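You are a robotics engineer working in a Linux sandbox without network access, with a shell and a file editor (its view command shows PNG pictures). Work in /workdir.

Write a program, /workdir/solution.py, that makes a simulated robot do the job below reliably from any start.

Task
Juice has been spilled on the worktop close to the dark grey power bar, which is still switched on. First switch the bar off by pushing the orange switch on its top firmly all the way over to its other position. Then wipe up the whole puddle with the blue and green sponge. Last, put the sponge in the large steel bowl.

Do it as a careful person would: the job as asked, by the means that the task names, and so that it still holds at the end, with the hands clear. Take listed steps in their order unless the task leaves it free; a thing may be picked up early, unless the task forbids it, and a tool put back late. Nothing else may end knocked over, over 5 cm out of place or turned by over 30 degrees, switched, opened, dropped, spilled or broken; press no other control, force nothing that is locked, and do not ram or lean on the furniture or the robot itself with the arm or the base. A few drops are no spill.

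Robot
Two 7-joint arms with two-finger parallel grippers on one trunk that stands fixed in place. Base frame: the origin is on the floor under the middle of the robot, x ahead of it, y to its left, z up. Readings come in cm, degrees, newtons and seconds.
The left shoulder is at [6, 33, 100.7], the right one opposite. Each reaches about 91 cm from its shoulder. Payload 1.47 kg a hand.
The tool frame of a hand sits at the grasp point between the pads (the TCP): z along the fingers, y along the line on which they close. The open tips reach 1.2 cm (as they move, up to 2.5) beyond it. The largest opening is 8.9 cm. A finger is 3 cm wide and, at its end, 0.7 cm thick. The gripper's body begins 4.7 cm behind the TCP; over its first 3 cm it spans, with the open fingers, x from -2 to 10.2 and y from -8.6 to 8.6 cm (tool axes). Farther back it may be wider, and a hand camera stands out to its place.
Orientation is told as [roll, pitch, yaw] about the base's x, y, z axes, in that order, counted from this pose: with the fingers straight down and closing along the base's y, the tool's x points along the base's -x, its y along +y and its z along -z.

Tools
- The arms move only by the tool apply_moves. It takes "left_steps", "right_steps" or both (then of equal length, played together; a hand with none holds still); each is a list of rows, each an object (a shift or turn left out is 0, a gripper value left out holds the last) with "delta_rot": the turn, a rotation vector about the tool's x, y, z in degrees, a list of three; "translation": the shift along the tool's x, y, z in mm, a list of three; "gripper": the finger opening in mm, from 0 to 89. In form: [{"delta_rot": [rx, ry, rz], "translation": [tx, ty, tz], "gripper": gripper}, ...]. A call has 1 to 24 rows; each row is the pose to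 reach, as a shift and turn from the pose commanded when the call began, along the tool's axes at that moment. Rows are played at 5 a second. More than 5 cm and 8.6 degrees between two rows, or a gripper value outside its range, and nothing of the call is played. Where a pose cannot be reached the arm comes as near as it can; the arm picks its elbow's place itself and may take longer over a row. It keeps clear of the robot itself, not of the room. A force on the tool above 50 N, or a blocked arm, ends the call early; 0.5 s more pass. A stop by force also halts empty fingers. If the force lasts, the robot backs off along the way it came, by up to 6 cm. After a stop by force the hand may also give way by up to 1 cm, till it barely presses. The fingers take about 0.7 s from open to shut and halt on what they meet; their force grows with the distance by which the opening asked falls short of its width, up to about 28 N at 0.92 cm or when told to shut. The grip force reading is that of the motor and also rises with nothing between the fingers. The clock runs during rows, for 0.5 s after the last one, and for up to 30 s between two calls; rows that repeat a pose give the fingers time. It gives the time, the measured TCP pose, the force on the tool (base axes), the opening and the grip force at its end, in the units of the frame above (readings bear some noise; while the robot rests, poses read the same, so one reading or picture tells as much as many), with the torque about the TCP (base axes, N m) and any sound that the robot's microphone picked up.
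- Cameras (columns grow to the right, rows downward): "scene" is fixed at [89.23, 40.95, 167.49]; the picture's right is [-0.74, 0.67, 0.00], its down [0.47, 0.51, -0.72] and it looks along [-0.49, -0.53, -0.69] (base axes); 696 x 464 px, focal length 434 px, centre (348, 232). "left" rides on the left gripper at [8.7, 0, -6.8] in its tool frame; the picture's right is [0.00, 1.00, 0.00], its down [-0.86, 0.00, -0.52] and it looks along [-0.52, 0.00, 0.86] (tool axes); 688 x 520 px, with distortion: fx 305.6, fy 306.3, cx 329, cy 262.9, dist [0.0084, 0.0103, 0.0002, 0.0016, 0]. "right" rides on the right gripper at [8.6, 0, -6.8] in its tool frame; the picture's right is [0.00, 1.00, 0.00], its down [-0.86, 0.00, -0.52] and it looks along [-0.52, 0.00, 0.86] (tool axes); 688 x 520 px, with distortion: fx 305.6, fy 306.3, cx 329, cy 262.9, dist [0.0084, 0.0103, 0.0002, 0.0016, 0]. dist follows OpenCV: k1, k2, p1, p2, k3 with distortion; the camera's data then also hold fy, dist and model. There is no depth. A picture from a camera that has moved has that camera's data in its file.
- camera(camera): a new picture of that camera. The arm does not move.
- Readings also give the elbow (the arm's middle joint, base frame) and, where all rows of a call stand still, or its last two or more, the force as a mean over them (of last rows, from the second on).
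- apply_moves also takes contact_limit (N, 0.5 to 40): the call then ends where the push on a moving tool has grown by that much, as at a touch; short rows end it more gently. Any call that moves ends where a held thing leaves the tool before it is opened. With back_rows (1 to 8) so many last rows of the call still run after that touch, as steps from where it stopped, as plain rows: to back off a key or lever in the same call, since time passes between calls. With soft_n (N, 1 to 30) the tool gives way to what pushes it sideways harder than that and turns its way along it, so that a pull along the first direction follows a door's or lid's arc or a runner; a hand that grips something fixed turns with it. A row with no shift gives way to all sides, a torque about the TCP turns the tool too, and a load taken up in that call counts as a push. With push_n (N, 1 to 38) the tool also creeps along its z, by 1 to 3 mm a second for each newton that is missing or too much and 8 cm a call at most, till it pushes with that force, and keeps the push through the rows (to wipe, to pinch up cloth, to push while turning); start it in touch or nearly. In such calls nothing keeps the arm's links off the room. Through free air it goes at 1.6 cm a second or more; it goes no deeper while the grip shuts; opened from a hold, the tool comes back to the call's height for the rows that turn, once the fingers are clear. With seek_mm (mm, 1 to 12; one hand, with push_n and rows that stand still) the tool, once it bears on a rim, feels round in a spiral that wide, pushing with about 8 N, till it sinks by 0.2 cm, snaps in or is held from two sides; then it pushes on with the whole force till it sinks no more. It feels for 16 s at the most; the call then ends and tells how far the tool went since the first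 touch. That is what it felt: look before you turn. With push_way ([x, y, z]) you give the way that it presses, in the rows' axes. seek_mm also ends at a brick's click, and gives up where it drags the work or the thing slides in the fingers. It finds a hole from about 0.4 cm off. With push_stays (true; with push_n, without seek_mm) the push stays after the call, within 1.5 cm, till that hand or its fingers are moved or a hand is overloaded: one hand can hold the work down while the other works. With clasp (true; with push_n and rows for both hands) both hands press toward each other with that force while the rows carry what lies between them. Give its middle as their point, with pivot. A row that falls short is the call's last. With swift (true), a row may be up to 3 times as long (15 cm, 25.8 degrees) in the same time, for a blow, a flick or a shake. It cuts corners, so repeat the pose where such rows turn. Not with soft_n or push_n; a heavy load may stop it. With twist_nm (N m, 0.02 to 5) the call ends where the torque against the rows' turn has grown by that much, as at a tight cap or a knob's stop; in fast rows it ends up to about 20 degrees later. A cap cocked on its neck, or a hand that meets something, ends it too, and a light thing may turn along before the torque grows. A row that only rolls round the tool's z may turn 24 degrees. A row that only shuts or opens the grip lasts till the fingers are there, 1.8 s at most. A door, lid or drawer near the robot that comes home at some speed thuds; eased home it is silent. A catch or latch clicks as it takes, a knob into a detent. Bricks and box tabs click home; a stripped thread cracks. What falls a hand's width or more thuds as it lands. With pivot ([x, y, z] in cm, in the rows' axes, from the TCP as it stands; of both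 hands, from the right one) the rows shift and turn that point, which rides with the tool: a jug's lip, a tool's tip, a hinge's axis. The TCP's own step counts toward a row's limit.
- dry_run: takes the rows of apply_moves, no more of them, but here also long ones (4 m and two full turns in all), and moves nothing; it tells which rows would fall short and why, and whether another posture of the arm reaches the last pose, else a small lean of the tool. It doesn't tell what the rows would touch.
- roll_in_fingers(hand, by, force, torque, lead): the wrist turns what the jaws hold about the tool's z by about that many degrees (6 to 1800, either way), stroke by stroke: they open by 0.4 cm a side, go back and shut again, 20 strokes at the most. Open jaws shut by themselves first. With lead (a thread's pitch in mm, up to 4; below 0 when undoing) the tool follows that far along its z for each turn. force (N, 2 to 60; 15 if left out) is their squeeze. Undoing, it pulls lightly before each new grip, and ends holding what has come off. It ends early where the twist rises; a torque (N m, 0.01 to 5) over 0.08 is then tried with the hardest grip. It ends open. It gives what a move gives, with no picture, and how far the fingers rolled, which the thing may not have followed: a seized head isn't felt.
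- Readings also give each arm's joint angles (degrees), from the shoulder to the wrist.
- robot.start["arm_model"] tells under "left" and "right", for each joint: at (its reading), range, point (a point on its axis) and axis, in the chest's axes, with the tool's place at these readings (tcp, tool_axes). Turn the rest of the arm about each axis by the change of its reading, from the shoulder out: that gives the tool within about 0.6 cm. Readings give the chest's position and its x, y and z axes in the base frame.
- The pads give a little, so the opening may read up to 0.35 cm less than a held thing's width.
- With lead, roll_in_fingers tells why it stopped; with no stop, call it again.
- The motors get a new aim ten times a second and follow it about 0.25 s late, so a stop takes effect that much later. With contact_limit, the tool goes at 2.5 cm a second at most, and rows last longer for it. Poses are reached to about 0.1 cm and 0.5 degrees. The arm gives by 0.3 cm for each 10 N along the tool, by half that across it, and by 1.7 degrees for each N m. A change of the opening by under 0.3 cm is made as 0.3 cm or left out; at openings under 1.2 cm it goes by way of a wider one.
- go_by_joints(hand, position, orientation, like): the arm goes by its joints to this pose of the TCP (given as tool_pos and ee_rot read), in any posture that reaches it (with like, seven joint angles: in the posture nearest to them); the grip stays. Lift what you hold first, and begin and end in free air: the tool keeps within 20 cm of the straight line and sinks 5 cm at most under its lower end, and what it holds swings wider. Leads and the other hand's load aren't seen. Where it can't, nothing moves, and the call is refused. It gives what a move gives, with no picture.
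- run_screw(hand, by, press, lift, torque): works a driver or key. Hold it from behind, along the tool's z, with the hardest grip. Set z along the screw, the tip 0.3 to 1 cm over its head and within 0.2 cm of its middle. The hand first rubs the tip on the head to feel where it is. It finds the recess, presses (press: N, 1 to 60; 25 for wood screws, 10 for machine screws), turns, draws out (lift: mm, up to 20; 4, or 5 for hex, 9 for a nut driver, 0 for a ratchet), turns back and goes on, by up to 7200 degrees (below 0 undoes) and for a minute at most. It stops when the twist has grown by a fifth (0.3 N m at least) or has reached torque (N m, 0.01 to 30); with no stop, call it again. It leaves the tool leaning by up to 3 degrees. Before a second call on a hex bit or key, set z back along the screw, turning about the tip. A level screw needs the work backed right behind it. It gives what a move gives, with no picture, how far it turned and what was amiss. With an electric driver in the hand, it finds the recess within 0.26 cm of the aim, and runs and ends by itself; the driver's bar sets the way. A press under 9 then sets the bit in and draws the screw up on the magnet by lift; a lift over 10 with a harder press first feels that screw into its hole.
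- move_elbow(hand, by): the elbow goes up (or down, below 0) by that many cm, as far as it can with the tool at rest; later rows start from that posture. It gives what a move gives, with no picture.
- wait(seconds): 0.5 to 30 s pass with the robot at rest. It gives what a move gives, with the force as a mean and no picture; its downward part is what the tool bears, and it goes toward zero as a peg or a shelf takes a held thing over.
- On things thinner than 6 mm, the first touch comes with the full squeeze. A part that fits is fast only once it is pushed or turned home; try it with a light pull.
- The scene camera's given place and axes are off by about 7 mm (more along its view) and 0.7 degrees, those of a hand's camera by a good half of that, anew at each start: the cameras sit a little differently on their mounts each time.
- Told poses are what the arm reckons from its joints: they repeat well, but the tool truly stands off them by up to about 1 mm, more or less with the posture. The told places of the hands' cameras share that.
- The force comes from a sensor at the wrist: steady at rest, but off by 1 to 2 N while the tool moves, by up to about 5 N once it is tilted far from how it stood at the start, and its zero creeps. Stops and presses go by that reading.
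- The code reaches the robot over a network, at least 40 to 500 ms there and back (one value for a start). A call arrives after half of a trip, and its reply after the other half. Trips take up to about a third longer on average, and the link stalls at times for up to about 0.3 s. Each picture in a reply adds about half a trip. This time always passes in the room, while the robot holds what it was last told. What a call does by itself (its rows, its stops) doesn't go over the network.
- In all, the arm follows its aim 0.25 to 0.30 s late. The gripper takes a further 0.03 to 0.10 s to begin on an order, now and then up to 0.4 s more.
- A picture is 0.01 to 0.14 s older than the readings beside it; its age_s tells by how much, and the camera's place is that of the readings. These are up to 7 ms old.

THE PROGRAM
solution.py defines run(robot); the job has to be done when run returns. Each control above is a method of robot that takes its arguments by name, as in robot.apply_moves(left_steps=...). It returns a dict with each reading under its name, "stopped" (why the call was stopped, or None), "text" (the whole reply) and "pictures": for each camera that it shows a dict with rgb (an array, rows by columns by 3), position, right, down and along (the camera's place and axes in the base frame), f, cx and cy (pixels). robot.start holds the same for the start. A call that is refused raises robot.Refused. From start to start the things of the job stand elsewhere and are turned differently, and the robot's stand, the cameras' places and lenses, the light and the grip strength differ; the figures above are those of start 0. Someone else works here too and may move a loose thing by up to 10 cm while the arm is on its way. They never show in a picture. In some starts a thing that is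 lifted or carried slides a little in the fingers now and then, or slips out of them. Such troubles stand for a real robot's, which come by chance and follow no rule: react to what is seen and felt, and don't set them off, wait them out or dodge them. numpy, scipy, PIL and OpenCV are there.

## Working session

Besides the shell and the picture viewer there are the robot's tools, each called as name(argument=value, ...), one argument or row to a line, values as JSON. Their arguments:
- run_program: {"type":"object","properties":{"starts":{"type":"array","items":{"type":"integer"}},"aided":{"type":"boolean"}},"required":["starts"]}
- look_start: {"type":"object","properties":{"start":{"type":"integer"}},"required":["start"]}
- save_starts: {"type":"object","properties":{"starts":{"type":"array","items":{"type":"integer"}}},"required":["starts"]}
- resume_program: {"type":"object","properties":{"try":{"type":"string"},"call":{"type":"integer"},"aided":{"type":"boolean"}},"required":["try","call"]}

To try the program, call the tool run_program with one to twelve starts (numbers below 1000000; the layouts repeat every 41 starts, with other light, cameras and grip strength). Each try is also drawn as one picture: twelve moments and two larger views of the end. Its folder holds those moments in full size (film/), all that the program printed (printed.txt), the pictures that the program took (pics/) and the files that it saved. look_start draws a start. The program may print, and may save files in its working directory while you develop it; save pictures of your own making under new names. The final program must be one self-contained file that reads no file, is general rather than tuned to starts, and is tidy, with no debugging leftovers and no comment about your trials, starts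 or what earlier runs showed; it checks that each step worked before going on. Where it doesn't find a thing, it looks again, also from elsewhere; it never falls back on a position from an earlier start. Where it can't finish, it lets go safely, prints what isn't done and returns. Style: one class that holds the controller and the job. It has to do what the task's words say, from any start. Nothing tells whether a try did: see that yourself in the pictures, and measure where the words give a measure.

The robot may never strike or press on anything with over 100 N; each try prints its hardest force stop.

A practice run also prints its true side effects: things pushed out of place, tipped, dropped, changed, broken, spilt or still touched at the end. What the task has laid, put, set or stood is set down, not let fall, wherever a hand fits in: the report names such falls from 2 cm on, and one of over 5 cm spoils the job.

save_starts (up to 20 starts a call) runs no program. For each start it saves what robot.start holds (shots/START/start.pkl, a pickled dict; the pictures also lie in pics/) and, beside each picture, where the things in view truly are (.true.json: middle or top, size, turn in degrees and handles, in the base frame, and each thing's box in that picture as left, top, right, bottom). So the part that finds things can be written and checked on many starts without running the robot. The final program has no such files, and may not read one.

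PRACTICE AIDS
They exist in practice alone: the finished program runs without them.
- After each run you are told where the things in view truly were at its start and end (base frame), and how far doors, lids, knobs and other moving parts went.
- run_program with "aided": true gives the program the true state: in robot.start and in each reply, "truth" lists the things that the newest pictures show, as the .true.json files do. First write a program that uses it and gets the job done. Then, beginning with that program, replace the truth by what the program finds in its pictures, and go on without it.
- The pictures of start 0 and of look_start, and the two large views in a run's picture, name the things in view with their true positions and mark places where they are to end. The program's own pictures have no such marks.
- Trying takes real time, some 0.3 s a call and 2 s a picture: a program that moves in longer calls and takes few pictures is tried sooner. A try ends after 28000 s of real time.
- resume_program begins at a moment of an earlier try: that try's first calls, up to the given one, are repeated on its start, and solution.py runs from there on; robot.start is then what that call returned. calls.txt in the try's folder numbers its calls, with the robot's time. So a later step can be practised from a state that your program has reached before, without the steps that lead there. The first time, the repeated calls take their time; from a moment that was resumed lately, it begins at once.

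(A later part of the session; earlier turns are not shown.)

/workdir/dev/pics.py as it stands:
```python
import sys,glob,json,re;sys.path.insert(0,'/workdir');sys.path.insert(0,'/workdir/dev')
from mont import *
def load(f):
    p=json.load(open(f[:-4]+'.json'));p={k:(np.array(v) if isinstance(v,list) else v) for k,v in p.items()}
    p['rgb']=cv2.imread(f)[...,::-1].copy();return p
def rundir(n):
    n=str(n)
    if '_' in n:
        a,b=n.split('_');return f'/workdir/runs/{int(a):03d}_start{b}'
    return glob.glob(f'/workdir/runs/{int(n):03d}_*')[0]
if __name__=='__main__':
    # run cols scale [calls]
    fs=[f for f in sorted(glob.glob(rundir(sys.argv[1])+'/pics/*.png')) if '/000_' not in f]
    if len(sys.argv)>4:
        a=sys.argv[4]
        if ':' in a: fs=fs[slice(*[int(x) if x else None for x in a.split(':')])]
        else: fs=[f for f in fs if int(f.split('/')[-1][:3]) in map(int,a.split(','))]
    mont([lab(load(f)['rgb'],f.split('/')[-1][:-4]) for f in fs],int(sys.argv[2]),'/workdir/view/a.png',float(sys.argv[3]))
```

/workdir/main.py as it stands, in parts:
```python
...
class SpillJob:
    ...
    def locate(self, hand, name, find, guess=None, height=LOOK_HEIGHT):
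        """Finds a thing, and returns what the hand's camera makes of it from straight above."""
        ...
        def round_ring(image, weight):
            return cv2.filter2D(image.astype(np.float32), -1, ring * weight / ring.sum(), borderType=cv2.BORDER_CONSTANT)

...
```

```bash
cd /workdir && wc -l main.py && sed -n 1,330p main.py
```

```text
879 main.py
"""Switch the power bar off, wipe up the juice, and lay the sponge in the steel bowl.

The left hand works the switch and the right hand the sponge. Units are cm, degrees and newtons,
in the base frame. A hand's pose is [x, y, z, heading, lean]: heading is the direction in which
the hand's camera stands out, and lean tips the fingers from straight down toward that side.
"""
import heapq
import itertools
from types import SimpleNamespace

import cv2
import numpy as np
from scipy.spatial.transform import Rotation

# The robot
FINGERS_DOWN = np.diag([-1.0, 1.0, -1.0])
WRIST_BEHIND, WRIST_ASIDE = 24.7, 7.6       # the wrist joint, from the TCP
MAX_STRETCH = 62.5                          # shoulder to wrist, with the elbow still bent
MAX_TWIST = 150.0                           # heading, from the line out of the shoulder

# The things
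TOP = 90.0                                  # height of the worktop
BAR_LENGTH, BAR_WIDTH, BAR_HEIGHT = 17.3, 5.6, 3.4
SWITCH_TOP, SWITCH_THROW = TOP + 4.4, 1.0
BAR_PARTS = (((0.0, 17.3), (-2.8, 2.8), 3.4),       # along, across, height: housing,
             ((-1.8, 19.1), (-2.1, 2.1), 0.3),      # mounting tabs,
             ((1.6, 4.0), (-0.9, 0.9), 4.4),        # switch,
             ((2.0, 4.0), (-7.3, -2.8), 2.5),       # mains cord,
             ((7.4, 15.8), (2.8, 6.0), 1.7))        # plugs
SPONGE_RESTS = ((9.5, 6.5, 3.2), (9.5, 3.2, 6.5), (6.5, 3.2, 9.5))      # length, width, height
BOWL_HEIGHTS = (0.5, 1.5, 3.0, 5.0, 7.5, 10.0, 12.5)
BOWL_RADII = (5.2, 6.8, 8.4, 9.9, 11.1, 11.9, 12.7)
RIM = TOP + BOWL_HEIGHTS[-1]

# The work
SWITCH_OFF, WIPE_UP, PUT_AWAY = "switch the bar off", "wipe up the puddle", "put the sponge in the bowl"
TRAVEL = RIM + 6.0                          # an empty hand's TCP passes over everything here
LOOK_HEIGHT, LOOK_LEAN = 28.0, 20.0
LEANS = (8.0, 12.0, 16.0, 20.0, 24.0)
GRASP_OFFSETS = (0.0, 2.0, -2.0, 3.5, -3.5)  # along the sponge, where its middle is hemmed in
SLIDE_OPENING = 2.0
SWITCH_FORCE = 10.0
WIPE_FORCE = 5.0
PULL_FORCE = 44.0


class SpillJob:
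    """The controller of both arms, what they see, and the job."""

    def __init__(self, robot):
        self.robot = robot
        self.state = robot.start
        self.shoulder, self.lens, self.aim, self.pose = {}, {}, {}, {}
        for hand in ("left", "right"):
            joint = robot.start["arm_model"][hand]["point"][0]
            self.shoulder[hand] = np.add(robot.start["chest position"], joint)
            place, axes = self.measured(hand)
            self.lens[hand] = axes.T @ (robot.start["pictures"][hand]["position"] - place)
            self.take_measured_pose(hand)
        self.bar = self.bowl = self.puddle = self.sponge = self.grasp = None
        self.scene_error = np.zeros(2)
        self.to_do = [SWITCH_OFF, WIPE_UP, PUT_AWAY]

    # ------------------------------------------------------------------ geometry

    @staticmethod
    def unit(angle):
        return np.array([np.cos(np.radians(angle)), np.sin(np.radians(angle))])

    @staticmethod
    def wrap(angle, period=360.0):
        return (angle + period / 2) % period - period / 2

    @staticmethod
    def apart(one, other):
        """The level distance between two places or poses."""
        return np.linalg.norm(one[:2] - other[:2])

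    @staticmethod
    def axes_of(pose):
        turn = Rotation.from_euler("yz", [-pose[4], pose[3]], degrees=True).as_matrix()
        return turn @ np.diag([1.0, -1.0, -1.0])

    @staticmethod
    def raised(pose, by):
        return pose + np.array([0, 0, by, 0, 0])

    @staticmethod
    def shifted(pose, by):
        return pose + np.r_[by, 0, 0, 0]

    @staticmethod
    def at_height(pose, z):
        return np.r_[pose[:2], z, pose[3:]]

    @staticmethod
    def fill(*ranges, spacing=1.7):
        """Points that fill a box, its corners included."""
        ticks = [np.linspace(a, b, int(np.ceil((b - a) / spacing)) + 1) for a, b in ranges]
        return np.stack(np.meshgrid(*ticks), -1).reshape(-1, len(ranges))

    def lay(self, points, origin, angle):
        """Points given along and across a thing, in the base frame."""
        out = np.array(points, float)
        out[..., :2] = origin + out[..., :1] * self.unit(angle) + out[..., 1:2] * self.unit(angle + 90)
        return out

    @staticmethod
    def between(start, end, step, turn):
        """Evenly spaced poses after start, up to end."""
        change = end - start
        count = max(1, np.linalg.norm(change[:3]) / step, np.linalg.norm(change[3:]) / turn)
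        return list(np.linspace(start, end, int(np.ceil(count)) + 1)[1:])

    def bearing(self, hand, place):
        dx, dy = place[:2] - self.shoulder[hand][:2]
        return np.degrees(np.arctan2(dy, dx))

    def facing(self, hand, place, heading):
        """The same heading, counted so that the wrist turns to it within its range."""
        bearing = self.bearing(hand, place)
        return bearing + self.wrap(heading - bearing)

    def reaches(self, hand, pose):
        fingers = self.axes_of(pose)[:, 2]
        arm = pose[:3] - WRIST_BEHIND * fingers - self.shoulder[hand]
        stretch = np.hypot(arm @ fingers, np.linalg.norm(np.cross(arm, fingers)) - WRIST_ASIDE)
        return stretch < MAX_STRETCH and abs(pose[3] - self.bearing(hand, pose)) < MAX_TWIST

    def pulled_in(self, hand, pose):
        """The pose, drawn toward the shoulder until the arm reaches it."""
        for _ in range(40):
            if self.reaches(hand, pose):
                break
            pose = self.shifted(pose, -self.unit(self.bearing(hand, pose)))
        return pose

    @staticmethod
    def tip_reach(opening):
        """How far the fingertips stand beyond the TCP."""
        return np.sqrt(5.5 ** 2 - (opening / 2 - 0.9) ** 2) - 3.02

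    def tip_drop(self, opening, lean):
        """How far the fingertips' lowest corner lies below the TCP."""
        return self.unit(abs(lean)) @ (self.tip_reach(opening), 1.5)

    def hand_shape(self, opening):
        """Points of a hand, in its tool frame."""
        pad, tip = opening / 2, self.tip_reach(opening)
        knuckle = np.interp(opening, (0, 4.5, 8.9), (5.4, 7.5, 8.7))
        back = np.interp(opening, (0, 4.5, 8.9), (-4.4, -5.0, -6.6))
        lens_x, _, lens_z = self.lens["right"]
        boxes = (((-1.5, 1.5), (pad, pad + 0.7), (tip - 2, tip)),
                 ((-1.6, 1.6), (pad, pad + 1.4), (tip - 5.5, tip - 2)),
                 ((-1.8, 1.8), (pad, (pad + 2 + knuckle) / 2), (back, (tip - 4.6 + back) / 2)),
                 ((-1.8, 1.8), (pad, knuckle), (back - 1.5, back)),
                 ((-3.9, 3.9), (0, 5.7), (-16, -4.7)),
                 ((-6.4, -3.9), (0, 2.3), (-12.2, -8.4)),
                 ((lens_x - 1.7, lens_x + 2), (0, 2.2), (lens_z - 3.2, lens_z + 0.2)),
                 ((-4.5, 4.5), (0, 4.5), (-22, -16)))
        half = np.vstack([self.fill(*box) for box in boxes])
        return np.vstack([half, half * (1, -1, 1)])

    def clearance(self, points):
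        """The least distance of the points from the bar and from the bowl's wall."""
        least = 5.0
        low = points[points[:, 2] < SWITCH_TOP + least]
        if len(low):
            local = np.c_[self.lay(low[:, :2] - self.bar.end, 0, -self.bar.angle), low[:, 2] - TOP]
            for along, across, height in BAR_PARTS:
                outside = np.maximum((along[0], across[0], -9) - local, local - (along[1], across[1], height))
                least = min(least, np.linalg.norm(np.maximum(outside, 0), axis=1).min())
        radius = np.linalg.norm(points[:, :2] - self.bowl, axis=1)
        near = (radius < BOWL_RADII[-1] + least) & (points[:, 2] < RIM + least)
        if near.any():
            heights = np.linspace(BOWL_HEIGHTS[0], BOWL_HEIGHTS[-1], 20)
            wall = np.interp(heights, BOWL_HEIGHTS, BOWL_RADII)
            gaps = np.hypot(radius[near, None] - wall, points[near, 2:] - TOP - heights)
            least = min(least, gaps.min() - 0.3)
        return least

    def room(self, shape, *poses):
        """The least clearance of a shape that rides with the tool along straight legs."""
        steps = [poses[0]]
        for pose in poses[1:]:
            steps += self.between(steps[-1], pose, 2.0, 10.0)
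        return min(self.clearance(pose[:3] + shape @ self.axes_of(pose).T) for pose in steps)

    # ------------------------------------------------------------------ controller

    def measured(self, hand):
        turn = Rotation.from_euler("xyz", self.state[hand + "_ee_rot"], degrees=True)
        return np.array(self.state[hand + "_tool_pos"], float), turn.as_matrix() @ FINGERS_DOWN

    def take_measured_pose(self, hand):
        place, axes = self.aim[hand] = self.measured(hand)
        heading = self.facing(hand, place, np.degrees(np.arctan2(axes[1, 0], axes[0, 0])))
        self.pose[hand] = np.r_[place, heading, np.degrees(np.arcsin(axes[2, 0]))]

    def play(self, hand, poses, opening=None, **options):
        """Runs one call's rows; True if the hand went through all of them."""
        place, axes = self.aim[hand]
        rows = []
        for pose in poses:
            turn = Rotation.from_matrix(axes.T @ self.axes_of(pose)).as_rotvec(degrees=True)
            rows.append({"translation": (10 * axes.T @ (pose[:3] - place)).tolist(), "delta_rot": turn.tolist()})
            if opening is not None:
                rows[-1]["gripper"] = 10 * opening
        self.state = self.robot.apply_moves(**{hand + "_steps": rows}, **options)
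        if self.state["stopped"] or "out of reach" in self.state["text"]:
            self.take_measured_pose(hand)
            return False
        self.pose[hand] = poses[-1].copy()
        self.aim[hand] = poses[-1][:3].copy(), self.axes_of(poses[-1])
        return True

    def go(self, hand, *targets, step=3.5, turn=7.5, **options):
        """Moves through the targets along straight legs; True if the hand got there."""
        poses = [self.pose[hand]]
        for target in targets:
            poses += self.between(poses[-1], target, step, turn)
        return all(self.play(hand, poses[i:i + 20], **options) for i in range(1, len(poses), 20))

    def set_opening(self, hand, opening):
        self.play(hand, [self.pose[hand]] * 4, opening=opening)

    def force(self, hand):
        self.state = self.robot.wait(seconds=0.5)
        return np.array(self.state[hand + "_ft_force"])

    def lower_to_touch(self, hand, lowest, limit):
        """Goes down until something bears the hand; True at a touch above the lowest height."""
        free = self.force(hand)[2]
        for _ in range(4):
            start = self.pose[hand]
            if self.go(hand, self.at_height(start, lowest), step=0.3, contact_limit=limit):
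                return False
            if start[2] - self.pose[hand][2] < 0.2 or self.force(hand)[2] - free > 0.15 * limit:
                break
        return True

    def travel(self, hand, target, opening=None):
        """Takes an empty hand to a pose, over everything on the worktop."""
        here = self.pose[hand]
        if here[2] < TRAVEL - 0.5:
            self.go(hand, self.raised(here, min(3.5, TRAVEL - here[2])), step=1.2)
            self.go(hand, self.pulled_in(hand, self.at_height(here, TRAVEL)), step=2.5)
        above = [self.pulled_in(hand, self.at_height(target, TRAVEL))] if target[2] < TRAVEL - 0.5 else []
        return self.go(hand, *above, target, opening=opening)

    def park(self, hand):
        side = 1 if hand == "left" else -1
        place = self.shoulder[hand] + (38, 6 * side, 16)
        self.travel(hand, np.r_[place, self.bearing(hand, place), 10.0])

    # ------------------------------------------------------------------ cameras

    def view(self, camera):
        """A new picture as brightness and two colour ratios, with the worktop as white."""
        picture = self.robot.camera(camera=camera)["pictures"][camera]
        rgb = cv2.GaussianBlur(picture["rgb"].astype(np.float32), (0, 0), 0.7) + 4
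        total = rgb.sum(-1)
        rgb /= np.median(rgb[total >= np.percentile(total, 70)], axis=0)
        matrix = np.array([[picture["f"], 0, picture["cx"]],
                           [0, picture.get("fy", picture["f"]), picture["cy"]], [0, 0, 1.0]])
        view = SimpleNamespace(
            place=np.array(picture["position"]), matrix=matrix,
            axes=np.array([picture["right"], picture["down"], picture["along"]]),
            distortion=np.array(picture.get("dist", np.zeros(5)), float), light=rgb.max(-1),
            red=np.log(rgb[..., 0] / rgb[..., 1]), blue=np.log(rgb[..., 2] / rgb[..., 1]))
        view.hidden = self.behind_hand(view, camera)
        return view

    def behind_hand(self, view, camera):
        """The pixels that a camera's own dark fingers cover, or the right hand in the scene."""
        hand = "right" if camera == "scene" else camera
        place, axes = self.measured(hand)
        shape = self.hand_shape(self.state[hand + "_width"])
        pixels = self.pixels(view, place + shape @ axes.T).astype(np.int32)
        mask = np.zeros(view.light.shape, np.uint8)
        if camera == "scene":
            return cv2.fillConvexPoly(mask, cv2.convexHull(pixels), 1) > 0
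        for pixel in pixels[np.abs(shape[:, 0]) < 2]:
            cv2.circle(mask, pixel.tolist(), 45, 1, -1)
        return (mask > 0) & (view.light < 0.3)

    def look_down(self, hand, place, height=LOOK_HEIGHT, swing=0.0):
        """Brings an empty hand's camera over a place, fingers shut, and takes a picture."""
        pose = np.r_[place[:2], TOP + height, self.bearing(hand, place) + swing, LOOK_LEAN]
        pose[:3] -= self.axes_of(pose) @ self.lens[hand]
        self.travel(hand, self.pulled_in(hand, pose), opening=0)
        return self.view(hand)

    def sightings(self, hand, find, guess):
        """Places where a thing may be: a guess, then by each camera, then from all over the worktop."""
        if guess is not None:
            yield guess
        side = 1 if hand == "left" else -1
        places = self.shoulder[hand][:2] + np.array([(45, -22), (58, -20), (48, 0), (40, -40)]) * (1, side)
        for view in itertools.chain(map(self.view, ("scene", "left", "right")),
                                    (self.look_down(hand, place, 40.0) for place in places)):
            found = find(view)
            if found:
                yield found.place

    def locate(self, hand, name, find, guess=None, height=LOOK_HEIGHT):
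        """Finds a thing, and returns what the hand's camera makes of it from straight above."""
        for place in self.sightings(hand, find, guess):
            for swing in (0.0, -30.0, 30.0):
                found = find(self.look_down(hand, place, height, swing))
                if found and self.apart(found.place, place) < 5:
                    return found
                place = found.place if found else place
        raise RuntimeError(name + " was not found")

    @staticmethod
    def pixels(view, points):
        local = (points - view.place) @ view.axes.T
        x, y = np.moveaxis(local[..., :2] / np.maximum(local[..., 2:], 1e-3), -1, 0)
        k1, k2, p1, p2, k3 = view.distortion
        square = np.minimum(x * x + y * y, 4.0)
        gain = 1 + square * (k1 + square * (k2 + square * k3))
        bent = np.stack([x * gain + 2 * p1 * x * y + p2 * (square + 2 * x * x),
                         y * gain + 2 * p2 * x * y + p1 * (square + 2 * y * y)], -1)
        return np.clip(bent * np.diag(view.matrix)[:2] + view.matrix[:2, 2], -999, 9999).astype(np.float32)

    def sample(self, view, image, points):
        """The image's values where the points show in it; nan outside the picture."""
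        where = self.pixels(view, points).reshape(len(points), -1, 2)
        values = cv2.remap(image.astype(np.float32), where, None, cv2.INTER_LINEAR, borderValue=np.nan)
```

```bash
cd /workdir && sed -n 330,900p main.py
```

```text
        values = cv2.remap(image.astype(np.float32), where, None, cv2.INTER_LINEAR, borderValue=np.nan)
        return values.reshape(points.shape[:-1])

    @staticmethod
    def on_level(view, pixels, z):
        """Where the pixels' rays meet the level z."""
        flat = cv2.undistortPoints(pixels.reshape(-1, 1, 2).astype(float), view.matrix, view.distortion)
        rays = np.c_[flat.reshape(-1, 2), np.ones(len(flat))] @ view.axes
        reach = (z - view.place[2]) / np.minimum(rays[:, 2:], -0.05)
        return (view.place + rays * reach)[:, :2].astype(np.float32)

    @staticmethod
    def outlines(mask, least_pixels):
        found, _ = cv2.findContours(mask.astype(np.uint8), cv2.RETR_EXTERNAL, cv2.CHAIN_APPROX_NONE)
        return [outline for outline in found if cv2.contourArea(outline) >= least_pixels]

    @staticmethod
    def rectangle(points):
        """Middle, direction of the long side, length and width of the least rectangle round points."""
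        middle, (a, b), angle = cv2.minAreaRect(np.asarray(points, np.float32))
        return np.array(middle), angle if a >= b else angle + 90, max(a, b), min(a, b)

    # ------------------------------------------------------------------ finding things

    def find_bar(self, view):
        """The dark bar that bears a small orange knob: the knob's place, the bar's direction and end."""
        pale = np.clip((view.light - 0.5) / 0.25, 0, 1)
        pale[self.sponge_colours(view)[-1]] = 0.75
        pale[view.hidden] = 0.5

        def light(points, origin, angle, z=TOP + BAR_HEIGHT):
            points = np.c_[self.lay(points, origin, angle), np.full(len(points), z)]
            return np.nan_to_num(self.sample(view, pale, points), nan=0.5)

        def contrast(knob, angle, band):
            flanks = np.array(list(itertools.product(np.arange(-1, BAR_LENGTH - 4, 0.5), (-1, 1))))
            outer, inner = (flanks * (1, BAR_WIDTH / 2 + d) for d in (band, -band))
            beside = np.maximum(light(outer, knob, angle), light(outer, knob, angle, TOP))
            return beside.mean() - light(inner, knob, angle).mean()

        best = None
        orange = (view.red > 0.33) & (view.blue < -0.3) & (view.light > 0.6)
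        for outline in self.outlines(orange, 4):
            knob, _, length, _ = self.rectangle(self.on_level(view, outline, SWITCH_TOP))
            if not 0.9 < length < 3.2 or np.median(light(self.fill((-2, 2), (-2, 2), spacing=0.5), knob, 0)) > 0.55:
                continue
            angle = max(np.arange(0, 360, 4.0), key=lambda a: contrast(knob, a, 1.4))
            score = contrast(knob, angle, 1.4)
            if score > (best.score if best else 0.45):
                best = SimpleNamespace(place=knob, angle=angle, score=score)
        if best:
            best.angle = max(best.angle + np.arange(-10, 10.1, 0.5), key=lambda a: contrast(best.place, a, 0.25))
            offsets = np.arange(1.3, 4.6, 0.05)
            profile = np.array([light(self.fill((-d, -d), (-1.6, 1.6), spacing=0.4), best.place, best.angle).mean()
                                for d in offsets])
            best.end = best.place - offsets[4:-4][np.argmax(profile[8:] - profile[:-8])] * self.unit(best.angle)
        return best

    def juice_patches(self, view, tint, least_area):
        """Outlines, on the worktop, of what has the colour of juice."""
        wet = (view.red - view.blue > tint) & (view.red > 0.2 * tint) & (view.red < 0.36) & (view.light > 0.5)
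        wet = cv2.morphologyEx(wet.astype(np.uint8), cv2.MORPH_OPEN, np.ones((3, 3), np.uint8))
        patches = [self.on_level(view, outline, TOP) for outline in self.outlines(wet, 6)]
        return [patch for patch in patches if cv2.contourArea(patch) > least_area]

    def find_puddle(self, view):
        """The largest patch of juice near the bar."""
        patches = [patch for patch in self.juice_patches(view, 0.3, 8.0)
                   if np.linalg.norm(patch - self.bar.place, axis=1).max() < 40
                   and np.nanmean(self.sample(view, view.light, np.c_[patch, np.full(len(patch), TOP)])) > 0.7]
        if not patches:
            return None
        outline = max(patches, key=cv2.contourArea)
        return SimpleNamespace(place=self.rectangle(outline)[0], outline=outline)

    def juice_left(self, view):
        """Outlines of any juice on or near the puddle's place."""
        hull = cv2.convexHull(self.puddle.outline)
        return [patch for patch in self.juice_patches(view, 0.2, 0.15)
                if cv2.pointPolygonTest(hull, patch.mean(0).tolist(), True) > -4]

    @staticmethod
    def sponge_colours(view):
        """The pixels of the sponge's green, of its blue where that is well lit, and of either colour."""
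        green = (view.red < -0.45) & (view.blue < -0.3) & (view.light > 0.1)
        blue = (view.red < -0.25) & (view.blue > 0.32) & (view.light > 0.4)
        shaded_blue = (view.red < -0.4) & (view.blue > 0.3) & (view.light > 0.1)
        either = (green | blue | shaded_blue).astype(np.uint8)
        return green, blue, cv2.morphologyEx(either, cv2.MORPH_CLOSE, np.ones((5, 5), np.uint8)) > 0

    def find_sponge(self, view):
        """The sponge's place, direction and resting shape; misfit tells how well its outline agrees."""
        green, blue, either = self.sponge_colours(view)
        best = None
        for mask, shapes in ((green, SPONGE_RESTS[:1]), (blue, SPONGE_RESTS[:1]), (either, SPONGE_RESTS)):
            for outline, shape in itertools.product(self.outlines(mask, 100), shapes):
                points = self.on_level(view, outline, TOP + shape[2])
                place, angle, length, width = self.rectangle(points)
                misfit = abs(length - shape[0]) + abs(width - shape[1])
                misfit += 10 * max(0, 0.85 - cv2.contourArea(points) / max(length * width, 1e-3))
                if mask is not green:       # other things are blue too
                    misfit = 1.5 * misfit + 0.4
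                if misfit < (best.misfit if best else 7):
                    best = SimpleNamespace(place=place, angle=angle, shape=shape, misfit=misfit, view=view)
        return best

    def find_bowl(self, view):
        """The middle of the circle that has the rim's size at the rim's height."""
        cell = 0.25
        x, y = np.meshgrid(np.arange(15, 100, cell), np.arange(-85, 35, cell), indexing="ij")
        covered = cv2.dilate((view.hidden | self.sponge_colours(view)[-1]).astype(np.uint8), np.ones((7, 7), np.uint8))
        light = np.where(covered, np.nan, np.minimum(view.light, 1.2))
        level = self.sample(view, light, np.stack([x, y, np.full_like(x, RIM)], -1))
        slope_x, slope_y = np.gradient(cv2.GaussianBlur(level, (0, 0), 0.8))
        slope = np.nan_to_num(slope_x) + 1j * np.nan_to_num(slope_y)
        edges = slope ** 2 / (np.abs(slope) ** 2 + 0.04 ** 2)
        ticks = cell * np.arange(-56, 57)
        offsets = ticks[:, None] + 1j * ticks
        ring = np.exp(-0.5 * ((np.abs(offsets) - BOWL_RADII[-1]) / 0.3) ** 2)

        def round_ring(image, weight):
            return cv2.filter2D(image.astype(np.float32), -1, ring * weight / ring.sum(), borderType=cv2.BORDER_CONSTANT)

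        support = sum(round_ring(part(edges), part(np.exp(2j * np.angle(offsets)))) for part in (np.real, np.imag))
        score = support / np.maximum(round_ring(np.isfinite(slope_x + slope_y), 1.0), 0.45)
        peak = np.unravel_index(score.argmax(), score.shape)
        return SimpleNamespace(place=np.array([x[peak], y[peak]]), score=score[peak]) if score[peak] > 0.42 else None

    def locate_sponge(self, guess=None):
        self.sponge = self.locate("right", "the sponge", self.find_sponge, guess)

    def locate_bowl(self):
        """Sees the bowl from above, and learns how far the scene camera is off there."""
        in_scene = self.find_bowl(self.view("scene"))
        self.bowl = self.locate("right", "the bowl", self.find_bowl, in_scene.place if in_scene else self.bowl, 42.0).place
        if in_scene and self.apart(in_scene.place, self.bowl) < 3.5:
            self.scene_error = in_scene.place - self.bowl

    def follow_bowl(self):
        """Checks the bowl's place by the scene camera; True if it has been moved."""
        found = self.find_bowl(self.view("scene"))
        moved = bool(found) and self.apart(found.place - self.scene_error, self.bowl) > 2.0
        if moved:
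            self.bowl = found.place - self.scene_error
        return moved

    # ------------------------------------------------------------------ the switch

    def push_switch(self, gap):
        """Feels the bar's top with shut fingers, then slides the knob on; True if it met its stop."""
        knob, along = self.bar.place, self.unit(self.bar.angle)
        bearing = self.bearing("left", knob)
        heading = bearing + self.wrap(self.bar.angle + 90 - bearing, 180)

        def tips_at(distance, z, lean):
            back = (self.tip_reach(0) * self.unit(lean)[1] - 0.04 * lean) * self.unit(heading)
            return np.r_[knob + distance * along - back, z + self.tip_drop(0, lean), heading, lean]

        top = TOP + BAR_HEIGHT
        lean = next((a for a in (0.0, 5.0, 10.0, 15.0) if self.reaches("left", tips_at(4.5, top + 3, a))), 20.0)
        self.travel("left", tips_at(4.5, top + 1.5, lean), opening=0)
        if not self.lower_to_touch("left", tips_at(4.5, top - 1.0, lean)[2], 3.0):
            return False
        top = self.pose["left"][2] - self.tip_drop(0, lean)
        self.go("left", tips_at(4.5, top + 2.2, lean), tips_at(-2.5, top + 2.2, lean), step=2.0)
        self.go("left", tips_at(-2.5, top + gap, lean), step=0.4, contact_limit=5.0)
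        free = self.force("left")
        self.go("left", tips_at(1.5, top + gap, lean), step=0.2, contact_limit=0.7 * SWITCH_FORCE)
        for _ in range(4):
            pressing = (free - self.force("left"))[:2] @ along
            if pressing > 0.8 * SWITCH_FORCE:
                break
            self.go("left", self.shifted(self.pose["left"], 0.06 * (SWITCH_FORCE - pressing) * along), step=0.15)
        self.go("left", self.shifted(self.pose["left"], -1.3 * along), step=0.12)
        return pressing > 0.5 * SWITCH_FORCE

    def switch_off(self):
        """Pushes the knob until it has met its stop and is seen in its other position."""
        first = self.bar = self.locate("left", "the power bar's switch", self.find_bar)
        for gap in (0.25, 0.15, 0.3):
            at_stop = self.push_switch(gap)
            self.bar = self.locate("left", "the power bar's switch", self.find_bar, self.bar.place)
            if at_stop and (self.bar.place - first.place) @ self.unit(first.angle) > 0.7 * SWITCH_THROW:
                self.to_do.remove(SWITCH_OFF)
                return
        raise RuntimeError("the switch did not go over")

    # ------------------------------------------------------------------ taking the sponge

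    def is_in_bowl(self, sponge):
        return self.apart(sponge.place, self.bowl) < BOWL_RADII[2]

    def floor_under(self, sponge):
        return TOP + BOWL_HEIGHTS[0] * self.is_in_bowl(sponge)

    def sponge_body(self, sponge):
        (length, width, height), floor = sponge.shape, self.floor_under(sponge)
        points = self.fill((-length / 2, length / 2), (-width / 2, width / 2), (floor, floor + height))
        return self.lay(points, sponge.place, sponge.angle)

    def grasp_leans(self):
        """The leans of a grasp with which the arm reaches all that is still to be wiped."""
        places = self.wipe_path(self.puddle.outline) if WIPE_UP in self.to_do else []
        return [lean for lean in LEANS[:-1]
                if all(self.reaches("right", np.r_[place, TOP + 7.5, self.wipe_heading(), lean]) for place in places)
                ] + [LEANS[-1]]

    def plan_grasp(self, sponge, leans, margin, offsets=(0.0,)):
        """The best grasp across the sponge that keeps the margin from the bar and the bowl."""
        _, width, height = sponge.shape
        opening, squeeze = width + 2.35, 0.68 * width
        hand, plans = self.hand_shape(opening), []
        for lean, flip, offset in itertools.product(leans, (0, 180), offsets):
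            heading = self.facing("right", sponge.place, sponge.angle + flip)
            ahead = 1.3 * self.unit(lean)[1] + offset
            z = self.floor_under(sponge) + height - 2.5 + self.tip_drop(squeeze, lean)
            pose = np.r_[sponge.place - ahead * self.unit(heading), z, heading, lean]
            if self.reaches("right", self.raised(pose, 7)) and self.room(hand, pose) >= margin:
                room = self.room(hand, pose, self.raised(pose, 10))
                twist = abs(heading - self.bearing("right", pose))
                merit = min(room, 2.5) - twist / 120 - lean / 60 - 0.7 * abs(offset)
                if room >= margin:
                    plans.append(SimpleNamespace(pose=pose, opening=opening, squeeze=squeeze, ahead=ahead,
                                                 offset=offset, room=room, merit=merit))
        return max(plans, key=lambda plan: plan.merit, default=None)

    def pressing_poses(self):
        """Clear poses with the fingertips on the sponge's top, the most upright and central first."""
        sponge, hand = self.sponge, self.hand_shape(SLIDE_OPENING)
        length, width, height = sponge.shape
        spots = np.array([(0, 0), (1, 0), (-1, 0), (0, 1), (0, -1)]) * (length / 2 - 2, width / 2 - 1.5)
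        for spot, lean, swing in itertools.product(self.lay(spots, sponge.place, sponge.angle),
                                                   (0.0, 10.0, 20.0, 30.0, 40.0), (0, 45, -45, 90, -90)):
            heading = self.bearing("right", spot) + swing
            back = self.tip_reach(SLIDE_OPENING) * self.unit(lean)[1] * self.unit(heading)
            pose = np.r_[spot - back, self.floor_under(sponge) + height + self.tip_drop(SLIDE_OPENING, lean),
                         heading, lean]
            if self.reaches("right", self.raised(pose, 7)) and self.room(hand, pose, self.raised(pose, 10)) > 1.0:
                yield pose

    def plan_slide(self, leans, margin):
        """Poses that draw the sponge the shortest way to bare worktop where it can be grasped.

        In the bowl, they draw it to the middle.
        """
        sponge, view, hand = self.sponge, self.sponge.view, self.hand_shape(SLIDE_OPENING)
        bare = np.where(view.hidden, 0.6, (view.light > 0.42) & (view.blue < 0.12) | self.sponge_colours(view)[-1])
        cramped = min(self.clearance(self.sponge_body(sponge)), 0.8) - 0.1
        steps = list(itertools.product((-2, 0, 2), (-2, 0, 2), (-15, 0, 15)))
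        for start in itertools.islice(self.pressing_poses(), 4):
            if self.is_in_bowl(sponge):
                return np.array([start, self.shifted(start, self.bowl - sponge.place)])
            queue, visited = [(0.0, (0, 0, 0), [])], set()
            while queue:
                cost, node, path = heapq.heappop(queue)
                if node in visited or cost > 24:
                    continue
                visited.add(node)
                stage = SimpleNamespace(place=sponge.place + node[:2], angle=sponge.angle + node[2], shape=sponge.shape)
                pose = np.r_[self.lay(start[:2] - sponge.place, stage.place, node[2]), start[2:] + (0, node[2], 0)]
                body = self.sponge_body(stage)
                if self.clearance(body) < cramped or not self.reaches("right", pose) or self.room(hand, pose) < 1.0:
                    continue
                path = path + [tuple(pose)]
                on_bare = np.nan_to_num(self.sample(view, bare, body[body[:, 2] == body[0, 2]])).mean() > 0.8
                if (cost > 0 and on_bare and self.plan_grasp(stage, leans, margin)
                        and self.room(hand, pose, self.raised(pose, 10)) > 1.0):
                for step in steps:
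                    length = np.hypot(*step[:2]) + abs(step[2]) / 10
                    heapq.heappush(queue, (cost + length, tuple(np.add(node, step)), path))
        return None

    def see_sponge_again(self):
        """The sponge as the hand's camera sees it now; None unless it lies about where it did."""
        seen = self.find_sponge(self.view("right"))
        stayed = (seen and self.apart(seen.place, self.sponge.place) < 1.6 + seen.misfit / 2
                  and abs(self.wrap(seen.angle - self.sponge.angle, 180)) < 10 + 5 * seen.misfit)
        return seen if stayed else None

    def hover(self, pose, opening):
        """Comes over a pose at the sponge; True if neither it nor the bowl was moved meanwhile."""
        self.travel("right", self.pulled_in("right", self.at_height(pose, TRAVEL)), opening=opening)
        return (not self.follow_bowl() and self.see_sponge_again() is not None
                and self.go("right", self.raised(pose, 7), self.raised(pose, 4.5), step=1.5))

    def slide_sponge(self, path):
        """Presses lightly on the sponge's top and draws it along."""
        if self.hover(path[0], SLIDE_OPENING) and self.lower_to_touch("right", path[0][2] - 1.0, 3.0):
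            z = self.pose["right"][2] - 0.4
            self.go("right", *[self.at_height(pose, z) for pose in path], step=0.6, turn=3.0, contact_limit=15.0)

    def grip_sponge(self, plan):
        """Takes the sponge by the planned grasp and lifts it a little; True if it is held then."""
        seen = self.hover(plan.pose, plan.opening) and self.see_sponge_again()
        if not seen:
            return False
        shift = seen.place - self.sponge.place
        if seen.misfit < 1.2 and np.linalg.norm(shift) < plan.room - 0.3:
            plan.pose, self.sponge = self.shifted(plan.pose, shift), seen
        if not self.go("right", self.raised(plan.pose, 3.2), plan.pose, step=0.5, contact_limit=5.0):
            return False
        if not self.see_sponge_again():
            return False
        empty = self.state["right_gripper_force"]
        self.set_opening("right", plan.squeeze)
        plan.force = self.state["right_gripper_force"]
        if plan.force > empty + 2.0:
            body = (self.sponge_body(self.sponge) - plan.pose[:3]) @ self.axes_of(plan.pose)
            plan.shape = np.vstack([self.hand_shape(plan.squeeze), body])
            plan.height = plan.pose[2] - self.floor_under(self.sponge) + TOP
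            self.grasp = plan
            if self.lift_out() and self.is_held():
                return True
        self.grasp = None
        self.set_opening("right", plan.opening)
        return False

    def lift_out(self):
        """Draws the held sponge off whatever it lies against and lifts it; False if it needs a new grasp."""
        pose, shape = self.grasp.pose, self.grasp.shape
        if self.room(shape, pose) < 1.0 and not self.is_in_bowl(self.sponge):
            away = max(map(self.unit, range(0, 360, 15)),
                       key=lambda way: sum(self.room(shape, self.shifted(pose, d * way)) for d in (1.5, 3.0, 7.0)))
            pose = self.shifted(self.raised(pose, 0.4), 2.5 * away)
            if self.grasp.offset or not self.go("right", pose, step=0.4, contact_limit=6.0):
                self.pull_free(away)
                return False
        return self.go("right", self.raised(pose, 2.5), step=0.5, contact_limit=15.0)

    def pull_free(self, away):
        """Grips a wedged sponge hard and draws on it, level and with a limited force, until it gives."""
        start, drawn, strongest = self.grasp.pose, 0.0, 0.0
        self.go("right", start, step=0.4)
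        self.set_opening("right", 0.45 * self.grasp.squeeze)
        for _ in range(40):
            pull = -self.force("right")[:2] @ away
            strongest = max(strongest, pull)
            drawn += np.clip(0.1 * (PULL_FORCE - pull), 0, 1.5)
            if pull < 0.4 * strongest - 3 or (drawn > 4 and strongest < 8) or drawn > 10:
                break
            if not self.go("right", self.shifted(start, drawn * away), step=0.3):
                break
        self.go("right", self.shifted(self.pose["right"], -0.15 * max(pull - 4, 0) * away), step=0.5)

    def pick_up(self):
        """Takes the sponge; slides it first where the fingers have no room, or after a failed try."""
        self.locate_bowl()
        leans, margin, guess, slid_from = self.grasp_leans(), 1.0, None, None
        for _ in range(10):
            self.locate_sponge(guess)
            guess = self.sponge.place
            stuck = slid_from is not None and self.apart(slid_from, guess) < 1.0
            plan = self.plan_grasp(self.sponge, leans, 0.4 if self.is_in_bowl(self.sponge) else margin)
            path = None if plan else self.plan_slide(leans, margin + 0.8)
            if plan is None and (path is None or stuck):
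                plan = self.plan_grasp(self.sponge, leans, 0.2, GRASP_OFFSETS)
            if plan:
                if self.grip_sponge(plan):
                    return
                margin, slid_from = margin + 0.5, None
            elif path is not None:
                self.slide_sponge(path)
                slid_from, guess = guess, self.pose["right"][:2]
            else:
                raise RuntimeError("there is no room to take the sponge")
        raise RuntimeError("the sponge could not be taken")

    # ------------------------------------------------------------------ holding the sponge

    def is_held(self):
        """True while the fingers still bear on the sponge; once it has slipped out, they open."""
        if self.grasp and self.state["right_gripper_force"] < 0.15 * self.grasp.force:
            self.let_go()
        return self.grasp is not None

    def let_go(self):
        if self.grasp:
            self.set_opening("right", self.grasp.opening - 0.9)
        self.grasp = None

    def carry(self, target):
        """Takes the held sponge to a pose, no higher than needed; False if it slipped out."""
        for _ in range(3):
            here = self.pose["right"]
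            for lift in (2.5, 6.0, 10.0, 15.0):
                z = max(self.grasp.height + lift, target[2])
                legs = [self.pulled_in("right", self.at_height(pose, z)) for pose in (here, target)]
                if self.room(self.grasp.shape, *legs) > 1.5:
                    break
            self.go("right", *legs, target, step=2.5, turn=6.0)
            if not self.is_held() or np.linalg.norm((self.pose["right"] - target)[:3]) < 1.5:
                return self.is_held()
        raise RuntimeError("the arm could not carry the sponge on")

    def lower_sponge(self, height):
        """Lowers the held sponge until it is borne; True if it is still held then, with the TCP near that height."""
        self.go("right", self.at_height(self.pose["right"], height + 2.0), step=0.6, contact_limit=5.0)
        if self.is_held():
            self.lower_to_touch("right", height - 0.5, 2.5)
        return self.is_held() and self.pose["right"][2] < height + 3.0

    def lay_back(self):
        """Sets a sponge that is still held down where it was taken from."""
        if self.is_held() and self.carry(self.raised(self.grasp.pose, 2.5)):
            self.lower_sponge(self.grasp.pose[2])
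            self.let_go()

    # ------------------------------------------------------------------ wiping

    def survey_puddle(self):
        """Takes the puddle's outline from two sides, since glare may hide a part of it."""
        self.puddle = self.locate("left", "the puddle", self.find_puddle)
        other = self.find_puddle(self.look_down("left", self.puddle.place, swing=-40.0))
        if other and self.apart(other.place, self.puddle.place) < 5:
            self.puddle.outline = np.vstack([self.puddle.outline, other.outline])
        self.park("left")

    def wipe_heading(self):
        return self.bearing("right", self.puddle.place)

    def wipe_path(self, wet):
        """Places for the sponge's middle: strokes to and fro that overlap and overrun the wet points."""
        middle, angle, length, width = self.rectangle(wet)
        if self.unit(angle) @ self.unit(self.wipe_heading()) < 0:
            angle += 180
        side = max(width / 2 - 1.0, 0.6)
        lanes = np.linspace(-side, side, int(np.ceil(side / 1.1)) + 1)
        ends = (-length / 2 - 1.0, length / 2 + 0.5)
        return self.lay([(end, lane) for i, lane in enumerate(lanes) for end in ends[::1 if i % 2 == 0 else -1]],
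                        middle, angle)

    def wiping_pose(self, place):
        """The pose with the sponge on a place, drawn toward the puddle as far as reach and room demand."""
        heading = self.wipe_heading()
        for spot in np.linspace(place, self.puddle.place, 11):
            pose = np.r_[spot - self.grasp.ahead * self.unit(heading), self.grasp.height, heading, self.grasp.pose[4]]
            if self.reaches("right", pose) and self.room(self.grasp.shape, pose) > 0.8:
                break
        return pose

    def rub(self, wet):
        """Presses the sponge on the worktop and draws it over the wet points and back; False if it slipped out."""
        poses = [self.wiping_pose(place) for place in self.wipe_path(wet)]
        if not self.carry(self.raised(poses[0], 2.5)):
            return False
        free = self.force("right")[2]
        lowest = TOP + self.tip_drop(self.grasp.squeeze, poses[0][4]) - 0.1
        self.lower_to_touch("right", lowest, 3.0)
        for sweep in (poses[1:], poses[-2::-1]):
            for _ in range(3):
                missing = WIPE_FORCE - (self.force("right")[2] - free)
                if abs(missing) < 1.0 or not self.is_held():
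                    break
                z = max(self.pose["right"][2] - np.clip(0.15 * missing, -0.5, 0.5), lowest)
                self.go("right", self.at_height(self.pose["right"], z))
            z = self.pose["right"][2]
            if not self.is_held() or not self.go("right", *[self.at_height(pose, z) for pose in sweep], step=1.2):
                break
        self.go("right", self.raised(self.pose["right"], 3.0), step=1.0)
        return self.is_held()

    def wipe(self):
        """Wipes until no juice shows, three times at the most; False if the sponge slipped out."""
        wet, middle = self.puddle.outline, self.puddle.place
        for _ in range(3):
            self.follow_bowl()
            if not self.rub(wet):
                return False
            self.follow_bowl()
            toward_bowl = (self.bowl - middle) / self.apart(self.bowl, middle)
            if not self.carry(self.raised(self.wiping_pose(middle + 16 * toward_bowl), 2.5)):
                return False
            left = self.juice_left(self.look_down("left", middle - 8 * toward_bowl))
            self.park("left")
            left += self.juice_left(self.view("scene"))
            if not left:
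                self.to_do.remove(WIPE_UP)
                break
            wet = np.vstack(left)
        return self.is_held()

    # ------------------------------------------------------------------ the bowl

    def bowl_pose(self):
        """The pose that holds the sponge on the bowl's floor with the hand clearest of its wall."""
        hand, lean = self.hand_shape(self.grasp.opening), self.grasp.pose[4]
        z = self.grasp.height + BOWL_HEIGHTS[0]
        poses = []
        for swing, shift in itertools.product((0, -30, 30), (0.0, -0.6, 0.6)):
            heading = self.bearing("right", self.bowl) + swing
            poses.append(np.r_[self.bowl + (shift - self.grasp.ahead) * self.unit(heading), z, heading, lean])
        return max(poses, key=lambda pose: (self.reaches("right", self.raised(pose, 15)),
                                            min(self.room(hand, pose), 1.6)))

    def stow(self):
        """Sets the held sponge down in the bowl, seen from above first; False if it slipped out."""
        self.follow_bowl()
        height = 15.0
        for _ in range(8):
            if not self.is_held() or not self.carry(self.pulled_in("right", self.raised(self.bowl_pose(), height))):
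                return False
            expected, found = self.bowl, self.find_bowl(self.view("right"))
            if found:
                self.bowl = found.place
                pose = self.bowl_pose()
                if (self.apart(expected, self.bowl) < 2.5 and self.carry(self.raised(pose, 14))
                        and self.lower_sponge(pose[2])):
                    self.let_go()
                    return True
            elif not self.follow_bowl():
                height = min(height + 5.0, 30.0)
        raise RuntimeError("the sponge could not be brought to the bowl's floor")

    # ------------------------------------------------------------------ the job

    def work(self):
        self.switch_off()
        self.survey_puddle()
        for _ in range(8):
            self.pick_up()
            if WIPE_UP in self.to_do and not self.wipe():
                continue
            if self.state["right_gripper_force"] < 0.5 * self.grasp.force:      # it has slid in the fingers
                self.lay_back()
            elif self.stow():
                self.locate_sponge(self.bowl)
                self.follow_bowl()
                if self.is_in_bowl(self.sponge):
                    self.to_do.remove(PUT_AWAY)
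                    return
        raise RuntimeError("the sponge keeps slipping away")

    def withdraw(self):
        """Takes both hands clear, empty."""
        self.lay_back()
        for hand in ("left", "right"):
            self.park(hand)

    def run(self):
        for stage in (self.work, self.withdraw):
            try:
                stage()
            except (RuntimeError, self.robot.Refused) as trouble:
                print("Stopped:", trouble)
        print("Not done: " + "; ".join(self.to_do) if self.to_do else "The job is done.")


def run(robot):
    SpillJob(robot).run()
```

```bash
cd /workdir && awk 'length>120 {print FILENAME": "FNR": "length}' main.py; python -m pyflakes main.py 2>&1 | head; python - <<'E'
import ast,re
src=open('main.py').read()
t=ast.parse(src)
names=[n.name for n in ast.walk(t) if isinstance(n,ast.FunctionDef)]
for n in names:
    if len(re.findall(r'\b'+n+r'\b',src))<2: print('unused fn',n)
for n in t.body:
    if isinstance(n,ast.Assign):
        for x in ast.walk(n.targets[0]):
            if isinstance(x,ast.Name) and len(re.findall(r'\b'+x.id+r'\b',src))<2: print('unused const',x.id)
E
grep -n "open(\|import\|truth\|print" main.py; cat dev/postwipe.py; ls runs | tail -15
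```

```text
main.py: 451: 121
main.py: 464: 123
python3.13: No module named pyflakes
unused fn __init__
7:import heapq
8:import itertools
9:from types import SimpleNamespace
11:import cv2
12:import numpy as np
13:from scipy.spatial.transform import Rotation
874:                print("Stopped:", trouble)
875:        print("Not done: " + "; ".join(self.to_do) if self.to_do else "The job is done.")
import sys,glob;sys.path.insert(0,'/workdir/dev')
from pics import *
out=[]
for r in sys.argv[1:]:
  for d in sorted(glob.glob(f'/workdir/runs/{int(r):03d}_*')):
    fs=[f for f in sorted(glob.glob(d+'/pics/*_left.png'))]
    out.append(lab(load(fs[-1])['rgb'],d.split('/')[-1]+' '+fs[-1].split('/')[-1][:-4]))
mont(out,4,'/workdir/view/a.png',0.6)
019_start59
019_start60
019_start62
019_start63
020_start56
021_start51
021_start52
021_start53
021_start55
021_start56
021_start58
021_start59
021_start60
021_start62
021_start63
```

```bash
cd /workdir && python - <<'E'
s=open('main.py').read()
a='''        def round_ring(image, weight):
            return cv2.filter2D(image.astype(np.float32), -1, ring * weight / ring.sum(), borderType=cv2.BORDER_CONSTANT)
'''
b='''        def round_ring(image, weight):
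            kernel = ring * weight / ring.sum()
            return cv2.filter2D(image.astype(np.float32), -1, kernel, borderType=cv2.BORDER_CONSTANT)
'''
assert a in s; s=s.replace(a,b)
a='''        self.bowl = self.locate("right", "the bowl", self.find_bowl, in_scene.place if in_scene else self.bowl, 42.0).place
'''
b='''        guess = in_scene.place if in_scene else self.bowl
        self.bowl = self.locate("right", "the bowl", self.find_bowl, guess, 42.0).place
'''
assert a in s; s=s.replace(a,b)
open('main.py','w').write(s)
E
awk 'length>120 {print FILENAME": "FNR": "length}' main.py; python -c "import main" && cp main.py solution.py && cp main.py dev/main_v3.py && md5sum solution.py
```

```text
463c74ecf48582e13dc996fddbb728fe  solution.py
```

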